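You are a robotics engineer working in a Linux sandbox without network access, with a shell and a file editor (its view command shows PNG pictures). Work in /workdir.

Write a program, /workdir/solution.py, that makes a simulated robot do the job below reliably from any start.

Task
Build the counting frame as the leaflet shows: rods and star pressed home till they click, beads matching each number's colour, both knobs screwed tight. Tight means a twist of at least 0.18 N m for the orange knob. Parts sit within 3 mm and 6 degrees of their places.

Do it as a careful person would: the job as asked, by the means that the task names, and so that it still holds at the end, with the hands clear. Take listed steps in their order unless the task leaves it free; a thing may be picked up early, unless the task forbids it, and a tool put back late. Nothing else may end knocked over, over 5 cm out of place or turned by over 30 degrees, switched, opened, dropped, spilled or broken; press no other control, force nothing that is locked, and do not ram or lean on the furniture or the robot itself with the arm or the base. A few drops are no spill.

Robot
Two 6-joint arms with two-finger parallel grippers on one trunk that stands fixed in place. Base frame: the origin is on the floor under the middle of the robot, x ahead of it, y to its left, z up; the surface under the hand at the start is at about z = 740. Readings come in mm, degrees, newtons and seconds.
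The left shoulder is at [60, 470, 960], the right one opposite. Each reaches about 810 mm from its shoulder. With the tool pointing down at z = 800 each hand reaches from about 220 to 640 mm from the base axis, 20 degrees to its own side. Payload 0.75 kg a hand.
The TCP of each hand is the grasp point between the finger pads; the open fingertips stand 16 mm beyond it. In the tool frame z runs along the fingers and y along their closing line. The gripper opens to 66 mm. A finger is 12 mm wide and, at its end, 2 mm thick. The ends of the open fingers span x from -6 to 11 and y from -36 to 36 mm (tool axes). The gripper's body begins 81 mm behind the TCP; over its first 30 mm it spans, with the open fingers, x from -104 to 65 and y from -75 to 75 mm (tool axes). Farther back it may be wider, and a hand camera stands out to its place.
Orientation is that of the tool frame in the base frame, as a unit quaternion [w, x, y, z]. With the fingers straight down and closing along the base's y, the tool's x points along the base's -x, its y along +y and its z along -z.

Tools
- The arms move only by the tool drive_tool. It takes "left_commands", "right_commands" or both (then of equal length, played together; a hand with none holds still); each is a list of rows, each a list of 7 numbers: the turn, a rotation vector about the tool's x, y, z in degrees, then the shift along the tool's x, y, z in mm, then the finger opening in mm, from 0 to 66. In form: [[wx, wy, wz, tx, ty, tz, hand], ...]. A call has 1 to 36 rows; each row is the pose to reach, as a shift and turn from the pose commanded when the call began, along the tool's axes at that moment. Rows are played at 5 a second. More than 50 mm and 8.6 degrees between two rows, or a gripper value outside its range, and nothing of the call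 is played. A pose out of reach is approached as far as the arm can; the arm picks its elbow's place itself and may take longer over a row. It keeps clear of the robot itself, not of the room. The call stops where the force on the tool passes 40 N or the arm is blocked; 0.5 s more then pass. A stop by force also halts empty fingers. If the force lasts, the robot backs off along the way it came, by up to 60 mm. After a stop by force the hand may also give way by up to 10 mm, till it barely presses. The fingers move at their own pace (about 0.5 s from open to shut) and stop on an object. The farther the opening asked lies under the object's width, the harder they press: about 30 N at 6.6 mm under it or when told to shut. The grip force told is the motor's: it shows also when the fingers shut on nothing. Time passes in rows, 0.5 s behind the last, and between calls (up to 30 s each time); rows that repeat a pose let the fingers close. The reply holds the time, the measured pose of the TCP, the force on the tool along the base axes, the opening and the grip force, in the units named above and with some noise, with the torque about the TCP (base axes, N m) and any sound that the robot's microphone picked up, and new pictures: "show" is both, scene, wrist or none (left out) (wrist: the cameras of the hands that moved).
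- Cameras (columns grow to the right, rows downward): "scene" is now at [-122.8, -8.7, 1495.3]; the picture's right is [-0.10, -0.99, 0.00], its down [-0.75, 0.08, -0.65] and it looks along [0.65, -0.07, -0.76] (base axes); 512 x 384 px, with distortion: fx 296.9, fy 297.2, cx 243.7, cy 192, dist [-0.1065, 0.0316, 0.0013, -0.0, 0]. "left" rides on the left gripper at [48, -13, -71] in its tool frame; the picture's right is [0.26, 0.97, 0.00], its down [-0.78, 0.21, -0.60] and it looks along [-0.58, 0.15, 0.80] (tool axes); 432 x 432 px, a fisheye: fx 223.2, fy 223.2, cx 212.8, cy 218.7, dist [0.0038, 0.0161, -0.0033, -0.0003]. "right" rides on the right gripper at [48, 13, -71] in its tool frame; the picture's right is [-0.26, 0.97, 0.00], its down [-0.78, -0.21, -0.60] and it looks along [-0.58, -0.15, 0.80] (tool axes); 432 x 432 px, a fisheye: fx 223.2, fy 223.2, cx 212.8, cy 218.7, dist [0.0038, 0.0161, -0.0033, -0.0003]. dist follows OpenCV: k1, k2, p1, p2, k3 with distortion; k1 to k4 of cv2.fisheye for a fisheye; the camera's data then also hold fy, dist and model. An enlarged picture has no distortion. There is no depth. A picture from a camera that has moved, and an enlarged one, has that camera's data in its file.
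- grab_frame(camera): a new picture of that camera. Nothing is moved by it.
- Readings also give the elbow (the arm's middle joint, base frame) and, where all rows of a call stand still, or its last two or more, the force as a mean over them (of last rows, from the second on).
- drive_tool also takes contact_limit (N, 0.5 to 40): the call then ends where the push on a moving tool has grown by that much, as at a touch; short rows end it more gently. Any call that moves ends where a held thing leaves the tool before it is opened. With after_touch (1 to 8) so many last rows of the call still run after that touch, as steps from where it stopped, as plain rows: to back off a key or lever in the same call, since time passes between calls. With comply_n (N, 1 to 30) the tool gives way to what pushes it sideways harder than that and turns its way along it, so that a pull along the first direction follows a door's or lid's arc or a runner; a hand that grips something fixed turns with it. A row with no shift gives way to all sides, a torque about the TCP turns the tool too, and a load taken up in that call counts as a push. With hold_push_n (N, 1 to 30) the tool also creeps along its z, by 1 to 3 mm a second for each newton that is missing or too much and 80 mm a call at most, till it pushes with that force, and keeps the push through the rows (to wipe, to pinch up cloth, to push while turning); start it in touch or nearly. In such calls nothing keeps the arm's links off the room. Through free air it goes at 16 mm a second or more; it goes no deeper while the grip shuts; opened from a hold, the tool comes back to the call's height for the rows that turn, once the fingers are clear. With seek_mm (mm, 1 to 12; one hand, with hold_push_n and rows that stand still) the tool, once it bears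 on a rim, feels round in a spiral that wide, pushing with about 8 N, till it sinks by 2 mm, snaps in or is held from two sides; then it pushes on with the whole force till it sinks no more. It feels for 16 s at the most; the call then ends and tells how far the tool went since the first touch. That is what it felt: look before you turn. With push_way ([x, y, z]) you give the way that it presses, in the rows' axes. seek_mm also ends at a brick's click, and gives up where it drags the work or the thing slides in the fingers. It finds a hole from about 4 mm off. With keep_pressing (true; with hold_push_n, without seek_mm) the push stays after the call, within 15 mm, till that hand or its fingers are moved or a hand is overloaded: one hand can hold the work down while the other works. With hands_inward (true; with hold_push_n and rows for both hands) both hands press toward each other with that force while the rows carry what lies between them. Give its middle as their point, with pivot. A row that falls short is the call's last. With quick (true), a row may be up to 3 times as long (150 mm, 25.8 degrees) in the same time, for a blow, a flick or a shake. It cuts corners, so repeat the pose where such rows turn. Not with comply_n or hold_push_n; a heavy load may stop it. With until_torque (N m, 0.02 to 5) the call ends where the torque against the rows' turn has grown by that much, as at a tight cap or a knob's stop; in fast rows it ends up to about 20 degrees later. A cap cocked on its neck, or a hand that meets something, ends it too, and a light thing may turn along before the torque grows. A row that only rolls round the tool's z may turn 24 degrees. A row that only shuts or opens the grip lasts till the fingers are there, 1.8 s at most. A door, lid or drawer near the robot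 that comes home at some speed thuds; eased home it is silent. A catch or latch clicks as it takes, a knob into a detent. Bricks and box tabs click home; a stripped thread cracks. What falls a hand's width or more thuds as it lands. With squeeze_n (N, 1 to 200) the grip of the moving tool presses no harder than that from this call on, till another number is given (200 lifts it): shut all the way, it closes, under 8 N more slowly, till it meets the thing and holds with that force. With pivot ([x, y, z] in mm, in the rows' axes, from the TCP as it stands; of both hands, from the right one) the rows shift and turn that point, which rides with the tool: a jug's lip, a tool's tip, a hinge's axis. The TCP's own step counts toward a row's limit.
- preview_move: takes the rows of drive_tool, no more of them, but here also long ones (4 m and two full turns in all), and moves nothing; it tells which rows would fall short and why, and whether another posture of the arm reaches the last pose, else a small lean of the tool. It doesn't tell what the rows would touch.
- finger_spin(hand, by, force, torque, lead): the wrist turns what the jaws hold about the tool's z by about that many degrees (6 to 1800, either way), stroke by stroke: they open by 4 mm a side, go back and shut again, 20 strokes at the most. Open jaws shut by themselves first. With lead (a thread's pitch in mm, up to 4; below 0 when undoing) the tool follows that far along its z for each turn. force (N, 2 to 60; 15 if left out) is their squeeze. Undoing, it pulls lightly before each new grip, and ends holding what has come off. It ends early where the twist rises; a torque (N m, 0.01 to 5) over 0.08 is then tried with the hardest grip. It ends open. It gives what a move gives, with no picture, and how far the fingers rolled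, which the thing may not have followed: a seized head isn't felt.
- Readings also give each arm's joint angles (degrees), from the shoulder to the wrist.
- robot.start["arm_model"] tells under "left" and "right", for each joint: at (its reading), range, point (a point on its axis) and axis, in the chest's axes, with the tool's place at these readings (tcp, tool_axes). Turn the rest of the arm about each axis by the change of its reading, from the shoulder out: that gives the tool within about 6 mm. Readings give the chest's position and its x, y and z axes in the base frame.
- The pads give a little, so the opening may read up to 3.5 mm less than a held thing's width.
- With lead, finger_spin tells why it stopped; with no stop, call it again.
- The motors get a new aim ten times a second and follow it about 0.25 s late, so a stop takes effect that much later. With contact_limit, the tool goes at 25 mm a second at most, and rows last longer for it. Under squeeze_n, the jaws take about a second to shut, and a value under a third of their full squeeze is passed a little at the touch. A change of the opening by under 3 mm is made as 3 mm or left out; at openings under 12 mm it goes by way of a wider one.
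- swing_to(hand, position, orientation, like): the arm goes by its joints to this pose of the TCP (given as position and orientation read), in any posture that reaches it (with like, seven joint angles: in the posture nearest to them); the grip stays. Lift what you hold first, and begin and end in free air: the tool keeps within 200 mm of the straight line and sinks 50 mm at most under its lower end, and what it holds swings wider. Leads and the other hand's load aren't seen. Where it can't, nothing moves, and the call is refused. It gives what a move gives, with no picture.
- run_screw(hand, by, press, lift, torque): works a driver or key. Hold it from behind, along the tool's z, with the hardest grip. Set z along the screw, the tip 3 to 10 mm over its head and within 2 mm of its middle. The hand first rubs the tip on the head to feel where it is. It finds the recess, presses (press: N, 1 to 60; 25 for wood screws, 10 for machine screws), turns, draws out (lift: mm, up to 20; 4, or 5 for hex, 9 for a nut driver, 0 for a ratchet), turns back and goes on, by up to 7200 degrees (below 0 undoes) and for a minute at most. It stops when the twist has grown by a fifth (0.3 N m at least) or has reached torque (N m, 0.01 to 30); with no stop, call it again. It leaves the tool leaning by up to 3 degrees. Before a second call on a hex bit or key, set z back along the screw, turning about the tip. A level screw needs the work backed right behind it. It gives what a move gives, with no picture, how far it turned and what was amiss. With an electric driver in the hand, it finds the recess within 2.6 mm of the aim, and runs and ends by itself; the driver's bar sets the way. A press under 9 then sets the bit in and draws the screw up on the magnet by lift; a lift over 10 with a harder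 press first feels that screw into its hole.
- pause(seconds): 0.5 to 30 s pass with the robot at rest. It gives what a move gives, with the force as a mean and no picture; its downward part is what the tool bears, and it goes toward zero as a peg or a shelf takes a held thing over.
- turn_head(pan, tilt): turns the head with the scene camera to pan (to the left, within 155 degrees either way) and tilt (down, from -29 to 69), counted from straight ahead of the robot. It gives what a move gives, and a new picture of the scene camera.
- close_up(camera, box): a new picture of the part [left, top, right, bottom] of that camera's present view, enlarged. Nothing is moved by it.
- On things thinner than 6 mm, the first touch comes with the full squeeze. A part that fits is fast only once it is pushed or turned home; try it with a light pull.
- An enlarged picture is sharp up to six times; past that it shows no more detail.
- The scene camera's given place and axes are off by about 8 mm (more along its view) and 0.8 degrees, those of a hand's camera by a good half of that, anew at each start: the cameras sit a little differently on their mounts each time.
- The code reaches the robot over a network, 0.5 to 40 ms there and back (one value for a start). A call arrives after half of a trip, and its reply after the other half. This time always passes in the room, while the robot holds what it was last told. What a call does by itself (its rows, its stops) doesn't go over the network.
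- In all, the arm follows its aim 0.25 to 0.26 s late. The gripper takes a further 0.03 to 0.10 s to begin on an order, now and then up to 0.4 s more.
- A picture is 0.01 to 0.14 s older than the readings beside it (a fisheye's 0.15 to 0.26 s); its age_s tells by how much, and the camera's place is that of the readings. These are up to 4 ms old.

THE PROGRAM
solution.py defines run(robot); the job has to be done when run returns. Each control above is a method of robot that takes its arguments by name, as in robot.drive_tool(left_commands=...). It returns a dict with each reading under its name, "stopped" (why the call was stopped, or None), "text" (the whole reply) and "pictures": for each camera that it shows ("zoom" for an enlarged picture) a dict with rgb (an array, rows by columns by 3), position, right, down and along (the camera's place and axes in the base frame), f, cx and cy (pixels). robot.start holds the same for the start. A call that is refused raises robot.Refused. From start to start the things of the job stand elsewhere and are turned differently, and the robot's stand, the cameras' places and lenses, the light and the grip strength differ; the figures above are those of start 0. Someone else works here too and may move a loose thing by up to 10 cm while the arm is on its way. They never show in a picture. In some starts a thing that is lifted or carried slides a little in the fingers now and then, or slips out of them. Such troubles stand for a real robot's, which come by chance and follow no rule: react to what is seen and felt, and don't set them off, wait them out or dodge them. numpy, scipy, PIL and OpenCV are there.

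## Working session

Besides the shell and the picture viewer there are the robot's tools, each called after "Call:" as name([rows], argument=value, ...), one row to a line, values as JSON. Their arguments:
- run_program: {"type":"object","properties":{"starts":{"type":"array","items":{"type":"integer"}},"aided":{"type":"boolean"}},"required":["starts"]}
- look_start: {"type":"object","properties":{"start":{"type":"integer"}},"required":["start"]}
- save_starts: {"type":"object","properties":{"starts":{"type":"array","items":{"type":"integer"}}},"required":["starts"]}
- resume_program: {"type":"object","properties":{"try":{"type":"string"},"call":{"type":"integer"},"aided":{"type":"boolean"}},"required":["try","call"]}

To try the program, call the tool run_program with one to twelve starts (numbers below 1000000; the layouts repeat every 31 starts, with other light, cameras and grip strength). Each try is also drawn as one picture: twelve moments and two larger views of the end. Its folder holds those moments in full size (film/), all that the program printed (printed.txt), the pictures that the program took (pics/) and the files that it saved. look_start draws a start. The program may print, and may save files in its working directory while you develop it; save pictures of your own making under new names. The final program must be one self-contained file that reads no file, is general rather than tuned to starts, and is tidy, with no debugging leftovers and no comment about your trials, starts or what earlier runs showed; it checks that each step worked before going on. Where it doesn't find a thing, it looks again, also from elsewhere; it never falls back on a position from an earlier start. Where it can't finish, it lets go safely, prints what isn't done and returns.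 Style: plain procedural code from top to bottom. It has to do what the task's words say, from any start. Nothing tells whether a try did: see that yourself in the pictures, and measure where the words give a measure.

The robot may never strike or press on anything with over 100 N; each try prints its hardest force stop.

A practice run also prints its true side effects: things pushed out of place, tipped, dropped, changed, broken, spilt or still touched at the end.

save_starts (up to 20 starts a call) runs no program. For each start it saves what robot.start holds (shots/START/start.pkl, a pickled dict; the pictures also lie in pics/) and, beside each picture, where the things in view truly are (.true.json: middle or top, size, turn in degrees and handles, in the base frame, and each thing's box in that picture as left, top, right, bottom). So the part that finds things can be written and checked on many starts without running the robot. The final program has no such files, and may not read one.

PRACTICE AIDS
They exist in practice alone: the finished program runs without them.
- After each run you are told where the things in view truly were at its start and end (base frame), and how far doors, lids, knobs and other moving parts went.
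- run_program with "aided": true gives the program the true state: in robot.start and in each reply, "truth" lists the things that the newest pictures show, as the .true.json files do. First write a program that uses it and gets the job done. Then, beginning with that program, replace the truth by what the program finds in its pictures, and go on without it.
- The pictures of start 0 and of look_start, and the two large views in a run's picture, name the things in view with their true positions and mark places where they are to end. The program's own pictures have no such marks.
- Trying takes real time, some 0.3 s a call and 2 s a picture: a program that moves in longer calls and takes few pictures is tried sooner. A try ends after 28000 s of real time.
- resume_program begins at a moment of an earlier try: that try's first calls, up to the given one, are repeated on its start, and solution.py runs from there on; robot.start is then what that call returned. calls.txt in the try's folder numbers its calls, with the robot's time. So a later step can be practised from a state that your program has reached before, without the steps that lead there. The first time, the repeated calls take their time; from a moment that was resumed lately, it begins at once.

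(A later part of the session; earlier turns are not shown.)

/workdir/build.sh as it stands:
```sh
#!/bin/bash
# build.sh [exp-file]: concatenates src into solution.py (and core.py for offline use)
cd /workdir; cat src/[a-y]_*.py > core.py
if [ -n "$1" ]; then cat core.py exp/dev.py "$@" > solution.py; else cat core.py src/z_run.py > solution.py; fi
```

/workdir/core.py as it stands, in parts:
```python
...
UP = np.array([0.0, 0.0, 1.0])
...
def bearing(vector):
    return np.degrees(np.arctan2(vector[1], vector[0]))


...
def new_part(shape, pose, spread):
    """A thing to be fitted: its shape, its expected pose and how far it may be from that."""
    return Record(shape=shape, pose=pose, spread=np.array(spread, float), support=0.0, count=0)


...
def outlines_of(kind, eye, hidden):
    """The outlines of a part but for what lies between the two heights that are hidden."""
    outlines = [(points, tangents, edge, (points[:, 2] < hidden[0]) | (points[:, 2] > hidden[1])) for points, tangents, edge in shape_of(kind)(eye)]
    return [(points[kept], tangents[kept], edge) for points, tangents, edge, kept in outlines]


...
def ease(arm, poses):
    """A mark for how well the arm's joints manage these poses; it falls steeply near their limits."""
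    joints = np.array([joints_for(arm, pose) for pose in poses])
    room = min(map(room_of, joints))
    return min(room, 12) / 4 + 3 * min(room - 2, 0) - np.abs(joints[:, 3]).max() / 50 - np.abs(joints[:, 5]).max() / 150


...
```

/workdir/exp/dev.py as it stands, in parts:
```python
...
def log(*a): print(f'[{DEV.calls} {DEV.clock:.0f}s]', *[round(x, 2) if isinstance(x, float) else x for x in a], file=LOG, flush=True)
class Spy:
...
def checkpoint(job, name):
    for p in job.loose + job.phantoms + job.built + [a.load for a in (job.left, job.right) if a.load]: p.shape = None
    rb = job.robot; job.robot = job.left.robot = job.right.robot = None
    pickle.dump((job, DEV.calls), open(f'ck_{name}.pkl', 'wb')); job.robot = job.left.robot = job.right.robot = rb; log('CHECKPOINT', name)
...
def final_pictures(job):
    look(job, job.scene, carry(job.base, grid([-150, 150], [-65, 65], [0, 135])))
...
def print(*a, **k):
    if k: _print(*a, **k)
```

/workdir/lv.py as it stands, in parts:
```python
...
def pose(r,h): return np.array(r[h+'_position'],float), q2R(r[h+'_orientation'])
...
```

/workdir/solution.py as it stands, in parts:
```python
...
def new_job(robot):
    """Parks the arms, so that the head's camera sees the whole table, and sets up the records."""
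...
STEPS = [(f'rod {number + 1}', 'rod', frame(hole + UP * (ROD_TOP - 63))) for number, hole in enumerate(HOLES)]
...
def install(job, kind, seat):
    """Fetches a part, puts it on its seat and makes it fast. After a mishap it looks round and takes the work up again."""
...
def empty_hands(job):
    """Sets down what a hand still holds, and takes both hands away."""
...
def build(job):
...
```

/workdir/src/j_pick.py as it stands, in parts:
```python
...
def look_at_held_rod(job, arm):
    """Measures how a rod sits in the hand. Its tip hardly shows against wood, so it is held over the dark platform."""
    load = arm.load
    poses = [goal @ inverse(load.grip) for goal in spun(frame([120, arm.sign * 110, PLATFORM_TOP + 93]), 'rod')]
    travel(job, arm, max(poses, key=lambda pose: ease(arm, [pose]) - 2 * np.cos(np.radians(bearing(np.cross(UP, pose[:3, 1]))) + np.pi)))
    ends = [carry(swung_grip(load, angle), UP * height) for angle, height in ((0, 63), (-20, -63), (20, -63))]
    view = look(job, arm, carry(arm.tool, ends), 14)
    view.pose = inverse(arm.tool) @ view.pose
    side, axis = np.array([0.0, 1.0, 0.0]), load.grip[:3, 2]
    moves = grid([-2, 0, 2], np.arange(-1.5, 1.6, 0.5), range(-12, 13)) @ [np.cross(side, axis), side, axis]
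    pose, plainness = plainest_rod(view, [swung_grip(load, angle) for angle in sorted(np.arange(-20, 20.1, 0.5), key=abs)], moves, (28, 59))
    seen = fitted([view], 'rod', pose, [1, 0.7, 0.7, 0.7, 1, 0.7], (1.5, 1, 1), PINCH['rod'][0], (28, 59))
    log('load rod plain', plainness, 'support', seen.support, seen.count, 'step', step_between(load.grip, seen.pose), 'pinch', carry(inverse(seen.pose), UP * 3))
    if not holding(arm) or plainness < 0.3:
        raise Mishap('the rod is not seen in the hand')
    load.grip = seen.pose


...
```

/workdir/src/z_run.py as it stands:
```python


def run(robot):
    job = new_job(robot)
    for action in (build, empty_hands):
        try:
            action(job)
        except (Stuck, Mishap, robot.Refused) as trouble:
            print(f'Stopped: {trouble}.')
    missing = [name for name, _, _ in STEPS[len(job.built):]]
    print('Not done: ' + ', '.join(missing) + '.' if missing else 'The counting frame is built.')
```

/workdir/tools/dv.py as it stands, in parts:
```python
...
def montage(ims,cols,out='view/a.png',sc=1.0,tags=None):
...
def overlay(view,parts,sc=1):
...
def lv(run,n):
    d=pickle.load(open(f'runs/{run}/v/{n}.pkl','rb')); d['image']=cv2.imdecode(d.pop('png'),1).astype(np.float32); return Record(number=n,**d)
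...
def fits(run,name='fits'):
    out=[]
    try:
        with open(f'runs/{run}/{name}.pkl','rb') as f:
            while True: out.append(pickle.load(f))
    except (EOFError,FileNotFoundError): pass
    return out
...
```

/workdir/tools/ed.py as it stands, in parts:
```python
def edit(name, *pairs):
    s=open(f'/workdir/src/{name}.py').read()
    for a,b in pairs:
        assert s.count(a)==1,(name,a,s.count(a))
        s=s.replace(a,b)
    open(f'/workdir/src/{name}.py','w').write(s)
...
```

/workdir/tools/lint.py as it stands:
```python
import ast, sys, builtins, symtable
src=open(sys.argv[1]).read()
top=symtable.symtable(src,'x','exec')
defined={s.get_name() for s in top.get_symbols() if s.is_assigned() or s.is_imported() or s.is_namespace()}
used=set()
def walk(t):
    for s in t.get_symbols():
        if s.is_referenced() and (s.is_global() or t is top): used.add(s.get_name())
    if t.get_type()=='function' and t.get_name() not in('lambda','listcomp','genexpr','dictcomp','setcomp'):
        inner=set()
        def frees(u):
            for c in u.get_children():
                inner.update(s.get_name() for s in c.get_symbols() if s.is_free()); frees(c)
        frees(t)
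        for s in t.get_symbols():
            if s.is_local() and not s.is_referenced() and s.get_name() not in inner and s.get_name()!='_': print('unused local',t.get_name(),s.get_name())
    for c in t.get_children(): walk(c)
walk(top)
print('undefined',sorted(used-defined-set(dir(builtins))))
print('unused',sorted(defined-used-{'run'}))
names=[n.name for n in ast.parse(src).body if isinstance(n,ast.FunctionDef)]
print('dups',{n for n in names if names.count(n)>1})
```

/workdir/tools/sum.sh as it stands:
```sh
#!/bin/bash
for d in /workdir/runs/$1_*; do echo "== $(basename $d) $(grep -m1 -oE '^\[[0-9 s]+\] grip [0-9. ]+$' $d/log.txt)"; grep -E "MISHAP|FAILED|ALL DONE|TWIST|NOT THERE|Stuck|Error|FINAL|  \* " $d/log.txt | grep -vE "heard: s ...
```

```bash
cd /workdir && python3 - <<'E'
import sys; sys.path.insert(0,'tools')
from ed import *
edit('j_pick', ("ease(arm, [pose]) - 2 * np.cos(np.radians(bearing(np.cross(UP, pose[:3, 1]))) + np.pi)))", "ease(arm, [pose]) + 2 * pose[1, 1]))"))
E
sed -n 110,126p src/j_pick.py; cat exp/e16.py exp/top.py tools/lg.sh tools/dv.py tools/ed.py; ls runs | tail -14
```

```text
def look_at_held_rod(job, arm):
    """Measures how a rod sits in the hand. Its tip hardly shows against wood, so it is held over the dark platform."""
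    load = arm.load
    poses = [goal @ inverse(load.grip) for goal in spun(frame([120, arm.sign * 110, PLATFORM_TOP + 93]), 'rod')]
    travel(job, arm, max(poses, key=lambda pose: ease(arm, [pose]) + 2 * pose[1, 1]))
    ends = [carry(swung_grip(load, angle), UP * height) for angle, height in ((0, 63), (-20, -63), (20, -63))]
    view = look(job, arm, carry(arm.tool, ends), 14)
    view.pose = inverse(arm.tool) @ view.pose
    side, axis = np.array([0.0, 1.0, 0.0]), load.grip[:3, 2]
    moves = grid([-2, 0, 2], np.arange(-1.5, 1.6, 0.5), range(-12, 13)) @ [np.cross(side, axis), side, axis]
    pose, plainness = plainest_rod(view, [swung_grip(load, angle) for angle in sorted(np.arange(-20, 20.1, 0.5), key=abs)], moves, (28, 59))
    seen = fitted([view], 'rod', pose, [1, 0.7, 0.7, 0.7, 1, 0.7], (1.5, 1, 1), PINCH['rod'][0], (28, 59))
    log('load rod plain', plainness, 'support', seen.support, seen.count, 'step', step_between(load.grip, seen.pose), 'pinch', carry(inverse(seen.pose), UP * 3))
    if not holding(arm) or plainness < 0.3:
        raise Mishap('the rod is not seen in the hand')
    load.grip = seen.pose
def run(robot):
    robot = Spy(robot); job = new_job(robot)
    DROP.plan = {k: range(99) for k in HEIGHTS}
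    learn_errors(job); survey(job); set_up_base(job); survey(job); checkpoint(job, 'before')
    for i in (0, 1, 2, 3, 4, 5, 7, 8, 10, 11, 15, 17, 14):
        name, kind, seat = STEPS[i]
        try:
            arm = fetch(job, kind, job.base @ first_touch(kind, seat)); hover(job, arm, seat)
        except (Mishap, Stuck) as m:
            log('MISHAP', m); back_off(job)
        if i in (3, 11, 14):
            find_base(job); keep = job.loose; survey(job); checkpoint(job, f'after{i}'); job.loose = keep
    for view in hand_views(job, [(x, side * y) for side in (1, -1) for x, y in ((230, 110), (420, 60), (280, 330))]): pass
    retire(job, job.left); retire(job, job.right)
def assemble(job):
    for name, kind, seat in STEPS[14 + len(job.built):]:
        checkpoint(job, name.replace(' ', '_'))
        install(job, kind, seat)
        job.built.append(Record(kind=kind, pose=seat))
#!/bin/bash
# lg.sh RUN_startN from to [width]
grep -vE "   way" /workdir/runs/$1/log.txt | awk -F'[][ ]' -v a=$2 -v b=$3 '$2>=a && $2<=b' | sed -E 's/ +/ /g; s/\[ /[/g; s/^\[([0-9]+) [0-9]+s\]/\1/' | cut -c1-${4:-150}
import sys; sys.path.insert(0,'/workdir')
import pickle, cv2, numpy as np
from core import *
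np.set_printoptions(precision=2,suppress=True,linewidth=200)
def montage(ims,cols,out='view/a.png',sc=1.0,tags=None):
    H=max(i.shape[0] for i in ims); W=max(i.shape[1] for i in ims); t=[]
    for k,i in enumerate(ims):
        c=np.zeros((H,W,3),np.uint8); c[:i.shape[0],:i.shape[1]]=np.clip(i,0,255)
        if sc!=1: c=cv2.resize(c,None,fx=sc,fy=sc,interpolation=cv2.INTER_CUBIC if sc>1 else cv2.INTER_AREA)
        if tags: cv2.putText(c,str(tags[k]),(3,12),0,0.45,(0,0,0),3); cv2.putText(c,str(tags[k]),(3,12),0,0.45,(255,255,0),1)
        t.append(c)
    while len(t)%cols: t.append(np.zeros_like(t[0]))
    cv2.imwrite(out,np.vstack([np.hstack(t[i:i+cols]) for i in range(0,len(t),cols)])[:,:,::-1])
S14=(3,7,8,10,12,14,16,17)
def d14(s): return pickle.load(open(f'runs/014_start{s}/d.pkl','rb'))
def overlay(view,parts,sc=1):
    im=np.clip(view.image,0,255).astype(np.uint8)
    if sc!=1: im=cv2.resize(im,None,fx=sc,fy=sc,interpolation=cv2.INTER_CUBIC)
    for part in parts:
        if part is None: continue
        for P,T,k in part.shape(carry(inverse(part.pose),view.pose[:3,3])):
            if not len(P): continue
            P=carry(part.pose,P); n,d,f,sh,px=find_edges(view,P,T@part.pose[:3,:3].T,k,1.0)
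            for uv,g in zip((project(view,P)+.5)*sc-.5,f&(abs(d)<2.5*np.hypot(.12,.4*px))):
                if abs(uv).max()<3000: cv2.circle(im,tuple(np.round(uv*16).astype(int)),12,(0,255,255) if g else (255,0,255),-1,cv2.LINE_AA,4)
    return im
def job14(s):
    D=d14(s); job=Record(table=740.,empty_holes=[0,1,2,3],scene=Record(side='scene',balance=None,error=np.zeros(6),given=picture_pose(D['scene']),lens=D['scene']))
    for h in('left','right'): setattr(job,h,Record(side=h,balance=None,error=np.zeros(21),**D[h]))
    V=D['views']; V=[V[1],V[0]]+V[2:]
    views=[new_view(getattr(job,v['tag'] if v['tag'] in('left','right') else 'scene'),v['raw'],v['focal'],v['centre'],v['pose'],v['joints']) for v in V]
    T=D['truth'][0]+(D['truth'][1] or [])
    return job,views,T
def labels(view):
    im=np.clip(view.image*0.4,0,255).astype(np.uint8)
    for k,c in dict(purple=(200,0,255),blue=(0,80,255),red=(255,0,0),green=(0,255,0),orange=(255,140,0),yellow=(255,255,0)).items(): im[painted(view.image,k)]=c
    return im
def lv(run,n):
    d=pickle.load(open(f'runs/{run}/v/{n}.pkl','rb')); d['image']=cv2.imdecode(d.pop('png'),1).astype(np.float32); return Record(number=n,**d)
def lvs(run):
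    import os
    return sorted(int(f[:-4]) for f in os.listdir(f'runs/{run}/v'))
def ck(run,name): return pickle.load(open(f'runs/{run}/ck_{name}.pkl','rb'))[0]
def fits(run,name='fits'):
    out=[]
    try:
        with open(f'runs/{run}/{name}.pkl','rb') as f:
            while True: out.append(pickle.load(f))
    except (EOFError,FileNotFoundError): pass
    return out
def show(run,ns,cols=4,sc=.8):
    F=fits(run); ims=[]
    for n in ns:
        v=lv(run,n); G=sorted([f for f in F if f[0]==n],key=lambda f:-f[4]); G=list({g[1]:g for g in G[::-1]}.values()) if v.side!='scene' else G; ims.append(overlay(v,[new_part(shape_of(k),P,[1]*6) for m,k,_,P,s in G]+[new_part(lambda e,S=S:S,P,[1]*6) for m,P,S in fits(run,'frames') if m==n]))
    montage(ims,cols,sc=sc,tags=ns)
if __name__=='__main__':
    import sys; run=sys.argv[1]; a=sys.argv[2:]
    ns=[int(x) for x in a] if a and a[0].isdigit() else [n for n in lvs(run) if lv(run,n).side!='scene' and n>50][-int(a[0][1:]) if a else -12:]
    show(run,ns,min(4 if len(ns)<13 else 6,len(ns)),1.0 if len(ns)<4 else .7 if len(ns)<13 else .5); print(ns)
def edit(name, *pairs):
    s=open(f'/workdir/src/{name}.py').read()
    for a,b in pairs:
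        assert s.count(a)==1,(name,a,s.count(a))
        s=s.replace(a,b)
    open(f'/workdir/src/{name}.py','w').write(s)
def between(name,a,b,new):
    s=open(f'/workdir/src/{name}.py').read(); i=s.index(a); j=s.index(b,i) if b else len(s)
    open(f'/workdir/src/{name}.py','w').write(s[:i]+new+s[j:])
038_start4
038_start7
039_start0
039_start1
039_start10
039_start11
039_start13
039_start16
039_start17
039_start2
039_start3
039_start4
039_start7
039_start9
```

```bash
cd /workdir && cat > exp/rodsonly.py <<'E'
def assemble(job):
    for name, kind, seat in STEPS[len(job.built):4]:
        checkpoint(job, name.replace(' ', '_'))
        install(job, kind, seat)
        job.built.append(Record(kind=kind, pose=seat))
        job.empty_holes = job.empty_holes[1:]
def run(robot):
    robot = Spy(robot); job = new_job(robot)
    try: build(job); log('ALL DONE'); checkpoint(job, 'rods_done')
    except Exception: log('FAILED', traceback.format_exc())
    try: empty_hands(job); final_pictures(job)
    except Exception: log('FAILED', traceback.format_exc())
E
./build.sh exp/rodsonly.py && python3 tools/lint.py solution.py | tail -3
```

```text
undefined []
unused ['_', 'balls_of', 'final_check', 'restore', 'star_point', 'stroke_outline', 'time']
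dups {'assemble', 'look', 'fitted'}
```

Call:
run_program(starts=[1,3,13,8,12])

```text
start 1: the program ran to its end; ended at 1098 s after 755 calls; force stops 15, the hardest at 44 N; side effects: none; picture: runs/040_start1/film.png
truly, at the start (base frame, mm): counting frame base middle [565.0, 29.0, 813.0], turned -102.0 degrees; purple bead middle [564.0, 343.0, 754.0], turned -95.0 degrees; blue bead middle [438.0, 420.0, 754.0], turned -95.0 degrees; blue bead middle [633.0, 370.0, 754.0], turned -95.0 degrees; red bead middle [501.0, 381.0, 754.0], turned -95.0 degrees; red bead middle [627.0, 304.0, 754.0], turned -95.0 degrees; red bead middle [507.0, 447.0, 754.0], turned -95.0 degrees; green bead middle [433.0, 354.0, 754.0], turned -95.0 degrees; green bead middle [639.0, 436.0, 754.0], turned -95.0 degrees; green bead middle [496.0, 316.0, 754.0], turned -95.0 degrees; green bead middle [580.0, 417.0, 754.0], turned -148.0 degrees; top rail middle [365.0, -94.0, 750.0], turned -81.0 degrees; bead rod middle [485.0, -378.0, 812.0], turned -90.0 degrees; bead rod middle [535.0, -378.0, 812.0], turned -90.0 degrees; bead rod middle [585.0, -378.0, 812.0], turned -90.0 degrees; bead rod middle [635.0, -378.0, 812.0], turned -90.0 degrees
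truly, at the end (base frame, mm): counting frame base middle [275.0, -1.0, 813.0], turned -96.0 degrees; purple bead middle [564.0, 343.0, 754.0], turned -95.0 degrees; blue bead middle [438.0, 420.0, 754.0], turned -95.0 degrees; blue bead middle [633.0, 370.0, 754.0], turned -95.0 degrees; red bead middle [501.0, 381.0, 754.0], turned -95.0 degrees; red bead middle [627.0, 304.0, 754.0], turned -95.0 degrees; red bead middle [507.0, 447.0, 754.0], turned -95.0 degrees; green bead middle [433.0, 354.0, 754.0], turned -95.0 degrees; green bead middle [639.0, 436.0, 754.0], turned -95.0 degrees; green bead middle [496.0, 316.0, 754.0], turned -95.0 degrees; green bead middle [580.0, 417.0, 754.0], turned -148.0 degrees; top rail middle [370.0, -325.0, 750.0], turned -89.0 degrees; bead rod middle [296.0, 22.0, 815.0], turned -30.0 degrees; bead rod middle [290.0, -28.0, 815.0], turned -30.0 degrees; bead rod middle [585.0, -378.0, 812.0], turned -90.0 degrees; bead rod middle [302.0, 71.0, 815.0], turned -21.0 degrees

start 3: the program ran to its end; ended at 427 s after 260 calls; force stops 0; side effects: none; picture: runs/040_start3/film.png
truly, at the start (base frame, mm): counting frame base middle [517.0, -68.0, 813.0], turned 145.0 degrees; purple bead middle [580.0, 236.0, 754.0], turned 95.0 degrees; blue bead middle [461.0, 293.0, 754.0], turned -90.0 degrees; blue bead middle [659.0, 260.0, 754.0], turned -90.0 degrees; red bead middle [508.0, 254.0, 754.0], turned 74.0 degrees; red bead middle [659.0, 194.0, 754.0], turned -90.0 degrees; red bead middle [527.0, 326.0, 754.0], turned -90.0 degrees; green bead middle [461.0, 227.0, 754.0], turned -90.0 degrees; green bead middle [659.0, 326.0, 754.0], turned -90.0 degrees; green bead middle [527.0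, 194.0, 754.0], turned -90.0 degrees; green bead middle [593.0, 293.0, 754.0], turned -90.0 degrees; top rail middle [560.0, -330.0, 763.0], turned 0.0 degrees; bead rod middle [485.0, -478.0, 812.0], turned -90.0 degrees; bead rod middle [535.0, -478.0, 812.0], turned -90.0 degrees; bead rod middle [585.0, -478.0, 812.0], turned -90.0 degrees; bead rod middle [635.0, -478.0, 812.0], turned -90.0 degrees
truly, at the end (base frame, mm): counting frame base middle [265.0, -16.0, 813.0], turned 93.0 degrees; purple bead middle [580.0, 236.0, 754.0], turned 95.0 degrees; blue bead middle [461.0, 293.0, 754.0], turned -90.0 degrees; blue bead middle [659.0, 260.0, 754.0], turned -90.0 degrees; red bead middle [508.0, 254.0, 754.0], turned 74.0 degrees; red bead middle [659.0, 194.0, 754.0], turned -90.0 degrees; red bead middle [527.0, 326.0, 754.0], turned -90.0 degrees; green bead middle [461.0, 227.0, 754.0], turned -90.0 degrees; green bead middle [659.0, 326.0, 754.0], turned -90.0 degrees; green bead middle [527.0, 194.0, 754.0], turned -90.0 degrees; green bead middle [593.0, 293.0, 754.0], turned -90.0 degrees; top rail middle [560.0, -330.0, 763.0], turned 0.0 degrees; bead rod middle [251.0, -92.0, 815.0], turned -26.0 degrees; bead rod middle [248.0, -42.0, 815.0], turned -13.0 degrees; bead rod middle [245.0, 8.0, 815.0], turned -15.0 degrees; bead rod middle [242.0, 58.0, 815.0], turned -10.0 degrees

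start 13: the program ran to its end; ended at 1722 s after 1007 calls; force stops 10, the hardest at 45 N; side effects: none; picture: runs/040_start13/film.png
truly, at the start (base frame, mm): counting frame base middle [545.0, -2.0, 813.0], turned -171.0 degrees; purple bead middle [616.0, 252.0, 754.0], turned -119.0 degrees; blue bead middle [487.0, 312.0, 754.0], turned -82.0 degrees; blue bead middle [688.0, 307.0, 754.0], turned -82.0 degrees; red bead middle [557.0, 288.0, 754.0], turned -82.0 degrees; red bead middle [697.0, 241.0, 754.0], turned -82.0 degrees; red bead middle [548.0, 354.0, 754.0], turned -82.0 degrees; green bead middle [496.0, 246.0, 754.0], turned -82.0 degrees; green bead middle [679.0, 372.0, 754.0], turned -82.0 degrees; green bead middle [566.0, 223.0, 754.0], turned -82.0 degrees; green bead middle [638.0, 337.0, 754.0], turned -167.0 degrees; top rail middle [589.0, -213.0, 761.0], turned -21.0 degrees; bead rod middle [530.0, -441.0, 812.0], turned -89.0 degrees; bead rod middle [580.0, -440.0, 812.0], turned -89.0 degrees; bead rod middle [630.0, -439.0, 812.0], turned -89.0 degrees; bead rod middle [680.0, -438.0, 812.0], turned -89.0 degrees
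truly, at the end (base frame, mm): counting frame base middle [277.0, 7.0, 813.0], turned 90.0 degrees; purple bead middle [616.0, 252.0, 754.0], turned -119.0 degrees; blue bead middle [487.0, 312.0, 754.0], turned -82.0 degrees; blue bead middle [688.0, 307.0, 754.0], turned -82.0 degrees; red bead middle [557.0, 288.0, 754.0], turned -82.0 degrees; red bead middle [697.0, 241.0, 754.0], turned -82.0 degrees; red bead middle [548.0, 354.0, 754.0], turned -82.0 degrees; green bead middle [496.0, 246.0, 754.0], turned -82.0 degrees; green bead middle [679.0, 372.0, 754.0], turned -82.0 degrees; green bead middle [566.0, 223.0, 754.0], turned -82.0 degrees; green bead middle [638.0, 337.0, 754.0], turned -167.0 degrees; top rail middle [589.0, -213.0, 761.0], turned -21.0 degrees; bead rod middle [258.0, -68.0, 815.0], turned -32.0 degrees; bead rod middle [259.0, -18.0, 815.0], turned -23.0 degrees; bead rod middle [259.0, 32.0, 815.0], turned -21.0 degrees; bead rod middle [259.0, 82.0, 815.0], turned -1.0 degrees

start 8: the program ran to its end; ended at 462 s after 294 calls; force stops 0; side effects: none; picture: runs/040_start8/film.png
truly, at the start (base frame, mm): counting frame base middle [553.0, 83.0, 813.0], turned -65.0 degrees; purple bead middle [593.0, 377.0, 754.0], turned -90.0 degrees; blue bead middle [461.0, 443.0, 754.0], turned -90.0 degrees; blue bead middle [659.0, 410.0, 754.0], turned -90.0 degrees; red bead middle [527.0, 410.0, 754.0], turned -90.0 degrees; red bead middle [659.0, 344.0, 754.0], turned -90.0 degrees; red bead middle [527.0, 476.0, 754.0], turned -90.0 degrees; green bead middle [461.0, 377.0, 754.0], turned -90.0 degrees; green bead middle [659.0, 476.0, 754.0], turned -90.0 degrees; green bead middle [527.0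, 344.0, 754.0], turned -90.0 degrees; green bead middle [593.0, 443.0, 754.0], turned -90.0 degrees; top rail middle [559.0, -411.0, 752.0], turned 179.0 degrees; bead rod middle [485.0, -328.0, 812.0], turned -90.0 degrees; bead rod middle [535.0, -328.0, 812.0], turned -90.0 degrees; bead rod middle [585.0, -328.0, 812.0], turned -90.0 degrees; bead rod middle [635.0, -328.0, 812.0], turned -90.0 degrees
truly, at the end (base frame, mm): counting frame base middle [295.0, -19.0, 813.0], turned -93.0 degrees; purple bead middle [593.0, 377.0, 754.0], turned -90.0 degrees; blue bead middle [461.0, 443.0, 754.0], turned -90.0 degrees; blue bead middle [659.0, 410.0, 754.0], turned -90.0 degrees; red bead middle [527.0, 410.0, 754.0], turned -90.0 degrees; red bead middle [659.0, 344.0, 754.0], turned -90.0 degrees; red bead middle [527.0, 476.0, 754.0], turned -90.0 degrees; green bead middle [461.0, 377.0, 754.0], turned -90.0 degrees; green bead middle [659.0, 476.0, 754.0], turned -90.0 degrees; green bead middle [527.0, 344.0, 754.0], turned -90.0 degrees; green bead middle [593.0, 443.0, 754.0], turned -90.0 degrees; top rail middle [559.0, -411.0, 752.0], turned 179.0 degrees; bead rod middle [317.0, 55.0, 815.0], turned -45.0 degrees; bead rod middle [314.0, 5.0, 815.0], turned -46.0 degrees; bead rod middle [311.0, -45.0, 815.0], turned -48.0 degrees; bead rod middle [309.0, -95.0, 815.0], turned -46.0 degrees

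start 12: the program ran to its end; ended at 451 s after 271 calls; force stops 0; side effects: none; picture: runs/040_start12/film.png
truly, at the start (base frame, mm): counting frame base middle [508.0, -14.0, 813.0], turned -162.0 degrees; purple bead middle [600.0, 202.0, 754.0], turned -109.0 degrees; blue bead middle [461.0, 293.0, 754.0], turned -90.0 degrees; blue bead middle [659.0, 260.0, 754.0], turned -90.0 degrees; red bead middle [527.0, 260.0, 754.0], turned -90.0 degrees; red bead middle [659.0, 194.0, 754.0], turned -90.0 degrees; red bead middle [527.0, 326.0, 754.0], turned -90.0 degrees; green bead middle [461.0, 227.0, 754.0], turned -90.0 degrees; green bead middle [659.0, 326.0, 754.0], turned -90.0 degrees; green bead middle [527.0, 194.0, 754.0], turned -90.0 degrees; green bead middle [593.0, 293.0, 754.0], turned -90.0 degrees; top rail middle [560.0, -330.0, 763.0], turned 0.0 degrees; bead rod middle [485.0, -478.0, 812.0], turned -90.0 degrees; bead rod middle [535.0, -478.0, 812.0], turned -90.0 degrees; bead rod middle [585.0, -478.0, 812.0], turned -90.0 degrees; bead rod middle [635.0, -478.0, 812.0], turned -90.0 degrees
truly, at the end (base frame, mm): counting frame base middle [277.0, -8.0, 813.0], turned -95.0 degrees; purple bead middle [600.0, 202.0, 754.0], turned -109.0 degrees; blue bead middle [461.0, 293.0, 754.0], turned -90.0 degrees; blue bead middle [659.0, 260.0, 754.0], turned -90.0 degrees; red bead middle [527.0, 260.0, 754.0], turned -90.0 degrees; red bead middle [659.0, 194.0, 754.0], turned -90.0 degrees; red bead middle [527.0, 326.0, 754.0], turned -90.0 degrees; green bead middle [461.0, 227.0, 754.0], turned -90.0 degrees; green bead middle [659.0, 326.0, 754.0], turned -90.0 degrees; green bead middle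 [527.0, 194.0, 754.0], turned -90.0 degrees; green bead middle [593.0, 293.0, 754.0], turned -90.0 degrees; top rail middle [560.0, -330.0, 763.0], turned 0.0 degrees; bead rod middle [293.0, -34.0, 815.0], turned -33.0 degrees; bead rod middle [297.0, 16.0, 815.0], turned -27.0 degrees; bead rod middle [288.0, -84.0, 815.0], turned -28.0 degrees; bead rod middle [302.0, 65.0, 815.0], turned -34.0 degrees
```

```bash
cd /workdir; tools/sum.sh 040 150 12; for s in 3 8 12; do echo; echo "== $s"; grep -E "load rod|look rod|mate " runs/040_start$s/log.txt | sed -E 's/ +/ /g' | cut -c1-150; done
```

```text
== 040_start1 [78 98s] grip 17.5 30.3
[269 429s]   * drive_tool stopped in row 6 (right hand): the force on the tool passed its limit at 41 N 
[272 433s] MISHAP the rod did not click
[301 474s]   * drive_tool stopped in row 6 (right hand): the force on the tool passed its limit at 40 N 
[304 477s] MISHAP the rod did not click
[337 524s] MISHAP the rod did not click
[365 565s]   * drive_tool stopped in row 6 (right hand): the force on the tool passed its limit at 40 N 
[368 568s] MISHAP the rod did not click
[397 609s]   * drive_tool stopped in row 6 (right hand): the force on the tool passed its limit at 40 N 
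[400 613s] MISHAP the rod did not click
[430 654s]   * drive_tool stopped in row 4 (right hand): the force on the tool passed its limit at 41 N 
[433 658s] MISHAP the rod did not click
[461 695s]   * drive_tool stopped in row 4 (right hand): the force on the tool passed its limit at 43 N 
== 040_start12 [54 63s] grip 17.5 32.9
[268 446s] ALL DONE
== 040_start13 [56 66s] grip 17.4 33.3
[316 525s]   * drive_tool stopped in row 4 (left hand): the force on the tool passed its limit at 40 N 
[319 529s] MISHAP the rod did not click
[362 605s]   * drive_tool stopped in row 4 (left hand): the force on the tool passed its limit at 41 N 
[365 608s] MISHAP the rod did not click
[409 681s] MISHAP the rod did not click
[450 754s]   * drive_tool stopped in row 6 (left hand): the force on the tool passed its limit at 41 N 
[453 757s] MISHAP the rod did not click
[507 857s] MISHAP the rod did not click
[549 932s]   * drive_tool stopped in row 6 (left hand): the force on the tool passed its limit at 45 N 
[552 936s] MISHAP the rod did not click
[600 1025s]   * drive_tool stopped in row 5 (left hand): the force on the tool passed its limit at 42 N 
[603 1029s] MISHAP the rod did not click
== 040_start3 [57 64s] grip 17.7 23.9
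[257 421s] ALL DONE
== 040_start8 [59 66s] grip 17.4 33.1
[291 458s] ALL DONE

== 3
[124 163s] look rod plain 0.7133949 support 0.88 78 step [-0.31 -0.04 1.73 0.05 -0.05 -0. ]
[131 180s] load rod plain 1.1489259 support 0.94 115 step [-1.67 -1.14 1.54 -0.32 0.58 0.02] pinch [-1.5 1.44 48.95]
[139 197s] mate [0. 0. 0.] [-0.27 -0.19 0.05 -0. -0. 0.07] depth 9.05 [ 0.6 2.3 -0.2] 6.7
[150 210s] look rod plain 0.8088624 support 0.8 67 step [ 0.32 1.18 -1.53 -0.21 -0.21 0. ]
[162 231s] look rod plain 0.74331 support 0.82 73 step [-0.83 -0.22 0.82 0.52 -0.01 0. ]
[169 248s] load rod plain 0.9782581 support 0.93 113 step [ 0.27 -0.78 -2.87 -0.16 -1.77 -0. ] pinch [ 0.37 0.91 43.68]
[176 263s] mate [0. 0. 0.] [-3.51 -7.36 -8.81 -0. 0. 0.06] depth 0.19 [ 1.9 4.9 10. ] 6.7
[180 269s] load rod plain 0.6446663 support 0.94 116 step [ 2.95 0.17 -2.62 0.25 2.32 -0. ] pinch [ 1.57 0.56 41.07]
[186 281s] mate [0. 0. 0.] [-0.3 1.14 -0.18 -0. 0. -0.1 ] depth 8.82 [-2. -3.6 -1.7] 6.8
[195 296s] look rod plain 0.5976793 support 0.84 74 step [-0.2 0.46 1.63 1.17 -0.54 0. ]
[202 313s] load rod plain 0.7091134 support 0.89 109 step [ 0.97 -0.63 -2.79 -0.11 -0.59 0. ] pinch [ 2.18 0.72 45.15]
[208 326s] mate [0. 0. 0.] [-0.8 -2.35 -1.61 -0. 0. -0.11] depth 7.39 [-0.7 -2.4 -1. ] 6.7
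[221 349s] look rod plain 0.8294017 support 0.82 70 step [-0.17 -0.24 -0.64 -0.07 -0.19 -0. ]
[237 380s] look rod plain 0.75763327 support 0.87 83 step [-0.33 -1.16 0.93 0.46 0.11 -0. ]
[245 398s] load rod plain 1.1551225 support 0.91 117 step [ 0.1 -0.65 -3.1 -0.51 -1.49 0.08] pinch [ 1.4 0.94 44.09]
[251 412s] mate [0. 0. 0.] [-0.59 0.14 0.33 0. 0. 0.09] depth 9.33 [-1.4 -3.2 -1.6] 6.7

== 8
[145 192s] look rod plain 0.8076711 support 0.96 92 step [-0.69 0.32 -0.81 -0.18 0.19 -0. ]
[152 208s] load rod plain 0.811007 support 0.68 88 step [ 0.64 0.42 -5.04 -0.07 -0.17 0.03] pinch [ 1.38 -0.07 44.1 ]
[161 227s] mate [0. 0. 0.] [ -3.6 -7.09 -11.96 -0. 0. -0.1 ] depth -2.96 [-0.3 -0.1 5.3] 6.7
[166 235s] load rod plain 0.8129987 support 0.98 128 step [ 1.1 -0.15 3.57 -0.01 3.59 0.03] pinch [-1.1 -0.58 47.82]
[172 249s] mate [0. 0. 0.] [ 0.14 -1.24 -1.75 -0. 0. -0.19] depth 7.25 [-0.6 -0.7 -1.9] 6.7
[182 265s] look rod plain 0.73273164 support 0.84 74 step [-1.19 0.48 -0.75 -0.08 0.21 0. ]
[189 280s] load rod plain 1.1328257 support 0.87 104 step [-1.39 0.18 1.76 -0.04 0.44 0. ] pinch [-1.01 -0.36 49.2 ]
[197 298s] mate [0. 0. 0.] [ 0.61 -0.17 -1.7 -0. -0. -0.02] depth 7.3 [-2.6 -4.3 -0.7] 6.7
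[206 311s] look rod plain 0.7395936 support 0.85 75 step [-1.05 0.28 -0.82 -0.22 0.2 -0. ]
[213 325s] load rod plain 1.1929532 support 0.87 104 step [-1.45 0.24 1.74 -0.22 0.59 0. ] pinch [-0.8 -0.33 49.94]
[219 337s] mate [0. 0. 0.] [-0.57 -0.52 -4.35 0. 0. 0.06] depth 4.65 [-1.2 -1.6 1.8] 6.7
[223 343s] load rod plain 1.1233692 support 0.86 104 step [-1.04 -0.19 2.66 -0.12 1.29 0. ] pinch [-3.06 -0.62 52.53]
[229 356s] mate [0. 0. 0.] [ 0.46 1.06 -1.21 -0. -0. -0.01] depth 7.79 [-0.4 1.9 1. ] 6.7
[240 369s] look rod plain 1.0883391 support 0.89 73 step [-0.01 0.23 -0.58 -0.03 -0.03 -0. ]
[253 391s] look rod plain 1.0671515 support 0.95 90 step [ 6.03 -2.34 -0.97 -0.08 0.19 -0. ]
[261 408s] load rod plain 0.84906363 support 0.82 106 step [-0.82 0.42 -2.81 -0.14 0.06 0.04] pinch [-0.79 -0.5 45.57]
[269 425s] mate [0. 0. 0.] [-1.26 -1.55 0.41 -0. 0. -0.11] depth 9.41 [1.2 1.8 0. ] 6.7
[280 438s] look rod plain 1.0955027 support 0.89 73 step [ 0.28 0.14 -0.67 0.06 0.1 0. ]

== 12
[150 217s] look rod plain 0.8768022 support 0.94 91 step [-0.12 -0.76 -2.05 -0.1 0.16 -0. ]
[156 231s] load rod plain 1.0952423 support 0.97 123 step [-1.42 0.19 1.84 -0.19 0.43 0.03] pinch [-0.92 0.12 50.49]
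[165 251s] mate [0. 0. 0.] [-0.88 -0.79 -2.54 -0. -0. 0.09] depth 6.46 [-0.3 0.2 -0.2] 6.5
[173 265s] look rod plain 0.8773936 support 0.91 81 step [ 0.21 -0.7 -1.6 -0. 0.12 -0. ]
[179 279s] load rod plain 0.96580833 support 0.9 103 step [-2.55 -0.15 10.03 0.07 -0.98 -0.01] pinch [-1.15 0.11 57.85]
[186 296s] mate [0. 0. 0.] [ 0.23 0.31 -0.49 0. -0. 0.07] depth 8.51 [-3.5 -5.3 -1.5] 6.5
[197 314s] look rod plain 1.1355106 support 0.99 83 step [-0.14 0.35 0.25 0.13 -0.19 -0. ]
[210 338s] look rod plain 0.9844437 support 0.93 84 step [ 0.33 -1.09 -2.17 -0.1 -0.06 -0. ]
[217 355s] load rod plain 0.94013935 support 0.89 103 step [ 0.69 0.41 3.29 -0.11 -1.62 0. ] pinch [ 2.63 -0.43 50.87]
[223 368s] mate [0. 0. 0.] [-1.23 -0.72 0.68 -0. 0. 0. ] depth 9.68 [3.1 4.8 0.9] 6.5
[232 383s] look rod plain 0.85168904 support 0.93 83 step [-0.21 -0.5 -1.94 -0.04 0.21 0. ]
[239 400s] load rod plain 1.1712738 support 0.93 111 step [-1.86 0.05 2.63 -0.01 0.57 0. ] pinch [-0.31 0.07 51.08]
[247 416s] mate [0. 0. 0.] [-0.07 -0.43 -1.3 -0. 0. -0.01] depth 7.7 [-1.2 -1.4 -0.4] 6.5
[258 429s] look rod plain 1.0761979 support 0.99 85 step [-1.04 -0.35 -0.93 0.02 -0.23 -0. ]
```

```bash
cd /workdir && tools/lg.sh 040_start1 185 305 170; echo; tools/lg.sh 040_start13 270 322 170
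```

```text
185 settle [-0.88 -0.14 -0.22 0. 0. 0.07]
186 mate [0. 0. 0.] [-0.21 0.59 -1.01 0. 0. 0.06] depth 7.99 [0.6 2.2 0. ] 6.6
187 slid 18.0 17.1 [-2.2 -2.8 0.3]
188 press 9 [-3.03 0.49 -0.7 ] [-0.6 -3.5 8.6] False
189 * drive_tool heard: snap
189 press 15 [-3.39 1.69 0.89] [1.3 1.2 16. ] True
192 CHECKPOINT rod_2
192 plans rod 5.86 5.86 None
192 PICK rod right 5.86 26.0 [11.38 23.63 96.48 1.66 60.46 -4.93] tilt 0.15 [486.79 -381.06 812.21]
195 look rod plain 0.75146294 support 0.93 84 step [1.69 0.46 1.97 0.37 0.28 -0. ]
196 settle [-2.9 1.95 1.72 0. -0. -0.14]
197 settle [-1.62 0.12 0.2 -0. 0. 0.21]
198 grip 6.6 [1.51 -0.12 -0.2 0.03 -0.17 -0.21] 29.5
202 load rod plain 0.9894782 support 0.85 99 step [-1.61 -0.34 7.98 -0.1 -0.24 0.01] pinch [-0.09 0.44 55.77]
202 hover 2.93 [63.63 43.17 56.11 1.41 81.35 -5.61]
205 frame 1.0 211 211 [0. 0. 0.] [-0.37 -1.38 -1.31 -0.17 -0.06 0.08]
206 settle [-1.17 1.84 1.81 0. 0. -0.02]
207 settle [-1.46 -1.32 0.52 -0. 0. 0.05]
208 settle [-1.25 -0.01 2.31 0. 0. -0.11]
209 settle [-0.12 -1.99 -1.88 0. 0. -0.09]
210 mate [0. 0. 0.] [-1. 0.17 -0.59 -0. 0. -0.01] depth 8.41 [-0.8 -0.3 -1. ] 6.6
211 slid 18.0 17.63 [-0.1 -0.6 0. ]
212 press 9 [-1.84 4.89 5.02] [-0.3 -4.5 4.4] False
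220 frame 0.93 238 239 [0. 0. 0.] [-0.6 0.03 -0.23 -0.11 0.05 -0.01]
221 look rod plain 0.93195957 support 0.86 72 step [-0.28 0.61 -0.6 -0. -0. -0. ]
221 on top left [-0.78 0.84 -0. ] [-0.5 0.22 -0. ] 0.0
223 settle [-1.44 1.15 1.67 -0. 0. 0.1 ]
224 settle [0.4 -1.69 -0.43 -0. 0. 0.1 ]
225 settle [0.9 -0.65 -0.23 -0. 0. 0.1 ]
226 settle [0.04 0.74 -1.23 -0. -0. -0.32]
228 * drive_tool heard: snap
228 press 10 [-0.3 1.55 -2.03] [2.7 -3.2 15.5] True
231 CHECKPOINT rod_3
231 plans rod 5.85 5.85 None
231 PICK rod right 5.85 26.0 [10.19 32.04 81.98 1.59 66.56 -6.09] tilt 0.07 [536.64 -381.34 812.21]
236 look rod plain 0.5642435 support 0.89 80 step [1.48 0.48 1.91 0.43 0.25 -0. ]
237 settle [-2.1 1.93 1.97 0. -0. 0.03]
238 settle [-0.61 0.01 0.26 0. -0. -0.1 ]
239 grip 6.6 [1.01 0.3 -0.26 0.04 0.01 -0.01] 29.5
243 load rod plain 0.9724835 support 0.79 92 step [-2.64 -0.37 8.19 0.02 -1.17 0.01] pinch [-0.52 0.19 55.95]
243 hover 2.92 [61.7 33.28 73.89 1.47 74.61 -7.75]
246 frame 1.0 220 220 [0. 0. 0.] [0.3 -0.99 -0.52 -0.1 -0.05 -0. ]
247 settle [-2.72 -0.94 0.8 -0. 0. 0.09]
248 settle [-0.08 1.47 -0.01 0. 0. 0.08]
249 settle [-0.16 -0.64 1.5 0. 0. 0.08]
250 mate [0. 0. 0.] [-0.46 0.99 -0.17 -0. -0. 0.03] depth 8.83 [0.3 1.2 -0.3] 6.6
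251 slid 18.0 18.92 [-0.1 -0.9 -0.2]
252 press 9 [-1.67 4.87 6.76] [-0.3 -1.6 4.8] False
258 frame 0.95 224 224 [0. 0. 0.] [0.26 -0.84 -0.66 -0.08 -0.02 -0.01]
259 look rod plain 1.0786874 support 0.95 81 step [0.3 0.41 -0.6 0.14 0.03 0. ]
259 on top right [0.55 -0.44 -0. ] [0.22 -0.7 -0. ] 0.0
261 settle [-0.98 0.77 2.67 0. -0. 0.02]
262 settle [-2.22 -0.14 -0.15 0. 0. 0.03]
263 settle [-0.21 -0.12 0.75 0. 0. 0.13]
264 * drive_tool heard: snap
265 press 10 [-0.89 -0.46 -0.26] [0.5 1.2 13.4] False
266 press 17 [-1.07 -0.04 -0.35] [-0.8 -1.8 17.4] False
267 press 23 [-1.37 0.16 -0.35] [1.2 1.6 28. ] False
268 press 28 [-1.58 0.66 -0.25] [-0.7 0. 29.5] False
269 * drive_tool stopped in row 6 (right hand): the force on the tool passed its limit at 41 N 
272 MISHAP the rod did not click
286 survey [('rod', 587, -381, 812, 1.0, 0.8), ('rail', 369, -326, 750, 1.0, 1.0), ('knob', 576, -315, 755, 1.0, 1.0), ('knob', 472, -307, 756, 1.0, 1.0), ('star', 634, -
289 frame 0.94 223 221 [0. 0. 0.] [0.64 -1.16 -0.71 -0.1 -0.02 -0.12]
290 look rod plain 1.0367713 support 0.95 82 step [-0.34 -0.02 -0.03 0.06 -0.07 0. ]
290 on top right [0.12 -1.09 -0. ] [0.54 -1.01 -0. ] 0.0
292 settle [-1.86 -0.29 1.35 0. 0. 0.12]
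293 settle [-0.95 0.43 1.36 0. -0. -0.13]
294 settle [0.03 1.26 -0.56 0. 0. -0.13]
295 settle [-0.06 0.01 0.55 0. 0. -0.13]
297 press 10 [-0.83 -0.12 -0.23] [-0.6 -0.1 13.8] False
298 press 17 [-0.81 0.45 -0.43] [-2.2 -2.8 16.4] False
299 press 23 [-1.35 0.21 -0.34] [0.9 4.6 28.7] False
300 press 28 [-1.38 0.38 -0.35] [1.7 4.9 33.7] False
301 * drive_tool stopped in row 6 (right hand): the force on the tool passed its limit at 40 N 
304 MISHAP the rod did not click

274 look rod plain 1.042175 support 0.94 94 step [13.08 -6.45 -0.05 -0.09 0.1 -0. ]
275 settle [-1.42 -0.53 1.34 0. -0. 0.03]
276 grip 6.6 [1.84 0.3 -1.01 0.1 -0.03 -0.02] 33.6
280 load rod plain 0.99894 support 0.85 111 step [0.96 -0.93 6.65 -0.34 -0.03 0.13] pinch [0.49 1.18 53.55]
280 hover 2.96 [70.18 37.78 68.51 -0.2 54.22 -4.53]
283 frame 0.93 264 270 [0. 0. 0.] [0.89 -1.34 -1.29 -0.07 0.15 -0.04]
284 settle [-0.79 -0.01 0.44 0. -0. 0.04]
285 mate [0. 0. 0.] [-0.8 0.99 -0.71 0. 0. 0.12] depth 8.29 [-1.2 -3.8 0.3] 6.6
286 slid 18.0 9.24 [1.9 6. 5.9]
290 load rod plain 0.9652847 support 0.75 99 step [1.72 -0.05 -0.44 -0.05 1.57 0.04] pinch [0.79 1.29 53.77]
290 hover 2.97 [70.16 36.85 70.52 -0.03 51.57 -4.71]
293 frame 0.93 256 265 [0. 0. 0.] [1.17 -1.17 -1.43 -0.08 0.14 -0.04]
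294 settle [0.46 0.85 1.22 0. -0. 0.01]
295 settle [-0.12 -0.22 -1.39 0. -0. -0.1 ]
296 mate [0. 0. 0.] [-0.48 -1.26 -0.14 0. -0. 0.06] depth 8.86 [0.3 1.8 0.1] 6.6
297 slid 18.0 18.19 [1.2 3.7 -0.1]
298 press 9 [0.72 4.22 6.22] [1.5 1.3 6.9] False
306 frame 0.75 186 199 [0. 0. 0.] [-0.46 -0.59 1.13 -0.07 -0.07 0.02]
307 look rod plain 0.73022306 support 0.79 66 step [-0.17 -0.39 -0.65 0.06 -0.18 0. ]
307 on top left [-1. -0.93 0. ] [-0.62 -0.47 -0. ] 0.0
309 settle [-0.38 0.39 -0.57 0. 0. -0.14]
310 * drive_tool heard: snap
311 press 10 [-0.48 1.59 -0.94] [1.7 -2.2 13.2] False
312 press 17 [-0.27 1.2 -0.84] [2.5 -2.9 21. ] False
313 press 23 [-0.17 1.1 -0.74] [2.4 -3.4 26.9] False
314 press 28 [-0.27 1.24 -0.75] [2.6 -3.7 33.9] False
315 press 33 [-0.17 1.24 -0.75] [2.2 -2.7 37.3] False
316 * drive_tool stopped in row 4 (left hand): the force on the tool passed its limit at 40 N 
319 MISHAP the rod did not click
```

```bash
cd /workdir && cat > tools/held.py <<'E'
import sys; sys.path.insert(0,'/workdir/tools')
from dv import *
import re
def held_views(run):
    out=[]
    for l in open(f'runs/{run}/log.txt'):
        m=re.match(r'\[(\d+) .*load rod plain',l)
        if m: out.append(int(m.group(1)))
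    return out
if __name__=='__main__':
    ims=[];tags=[]
    for a in sys.argv[1:]:
        run,n=a.split(':'); n=int(n); v=lv(run,n); F=[f for f in fits(run) if f[0]==n][-1]
        ims.append(overlay(v,[new_part(lambda e: outlines_of('rod',e,(99,99)),F[3],[1]*6)],2)); tags.append(a)
    montage(ims,len(ims),tags=tags,sc=1.0 if len(ims)<3 else .7)
E
python3 tools/held.py 040_start1:202 040_start12:179 040_start3:169 040_start8:152; python3 -c "
import cv2; print(cv2.imread('/workdir/view/a.png').shape)"
```

```text
(605, 2420, 3)
```

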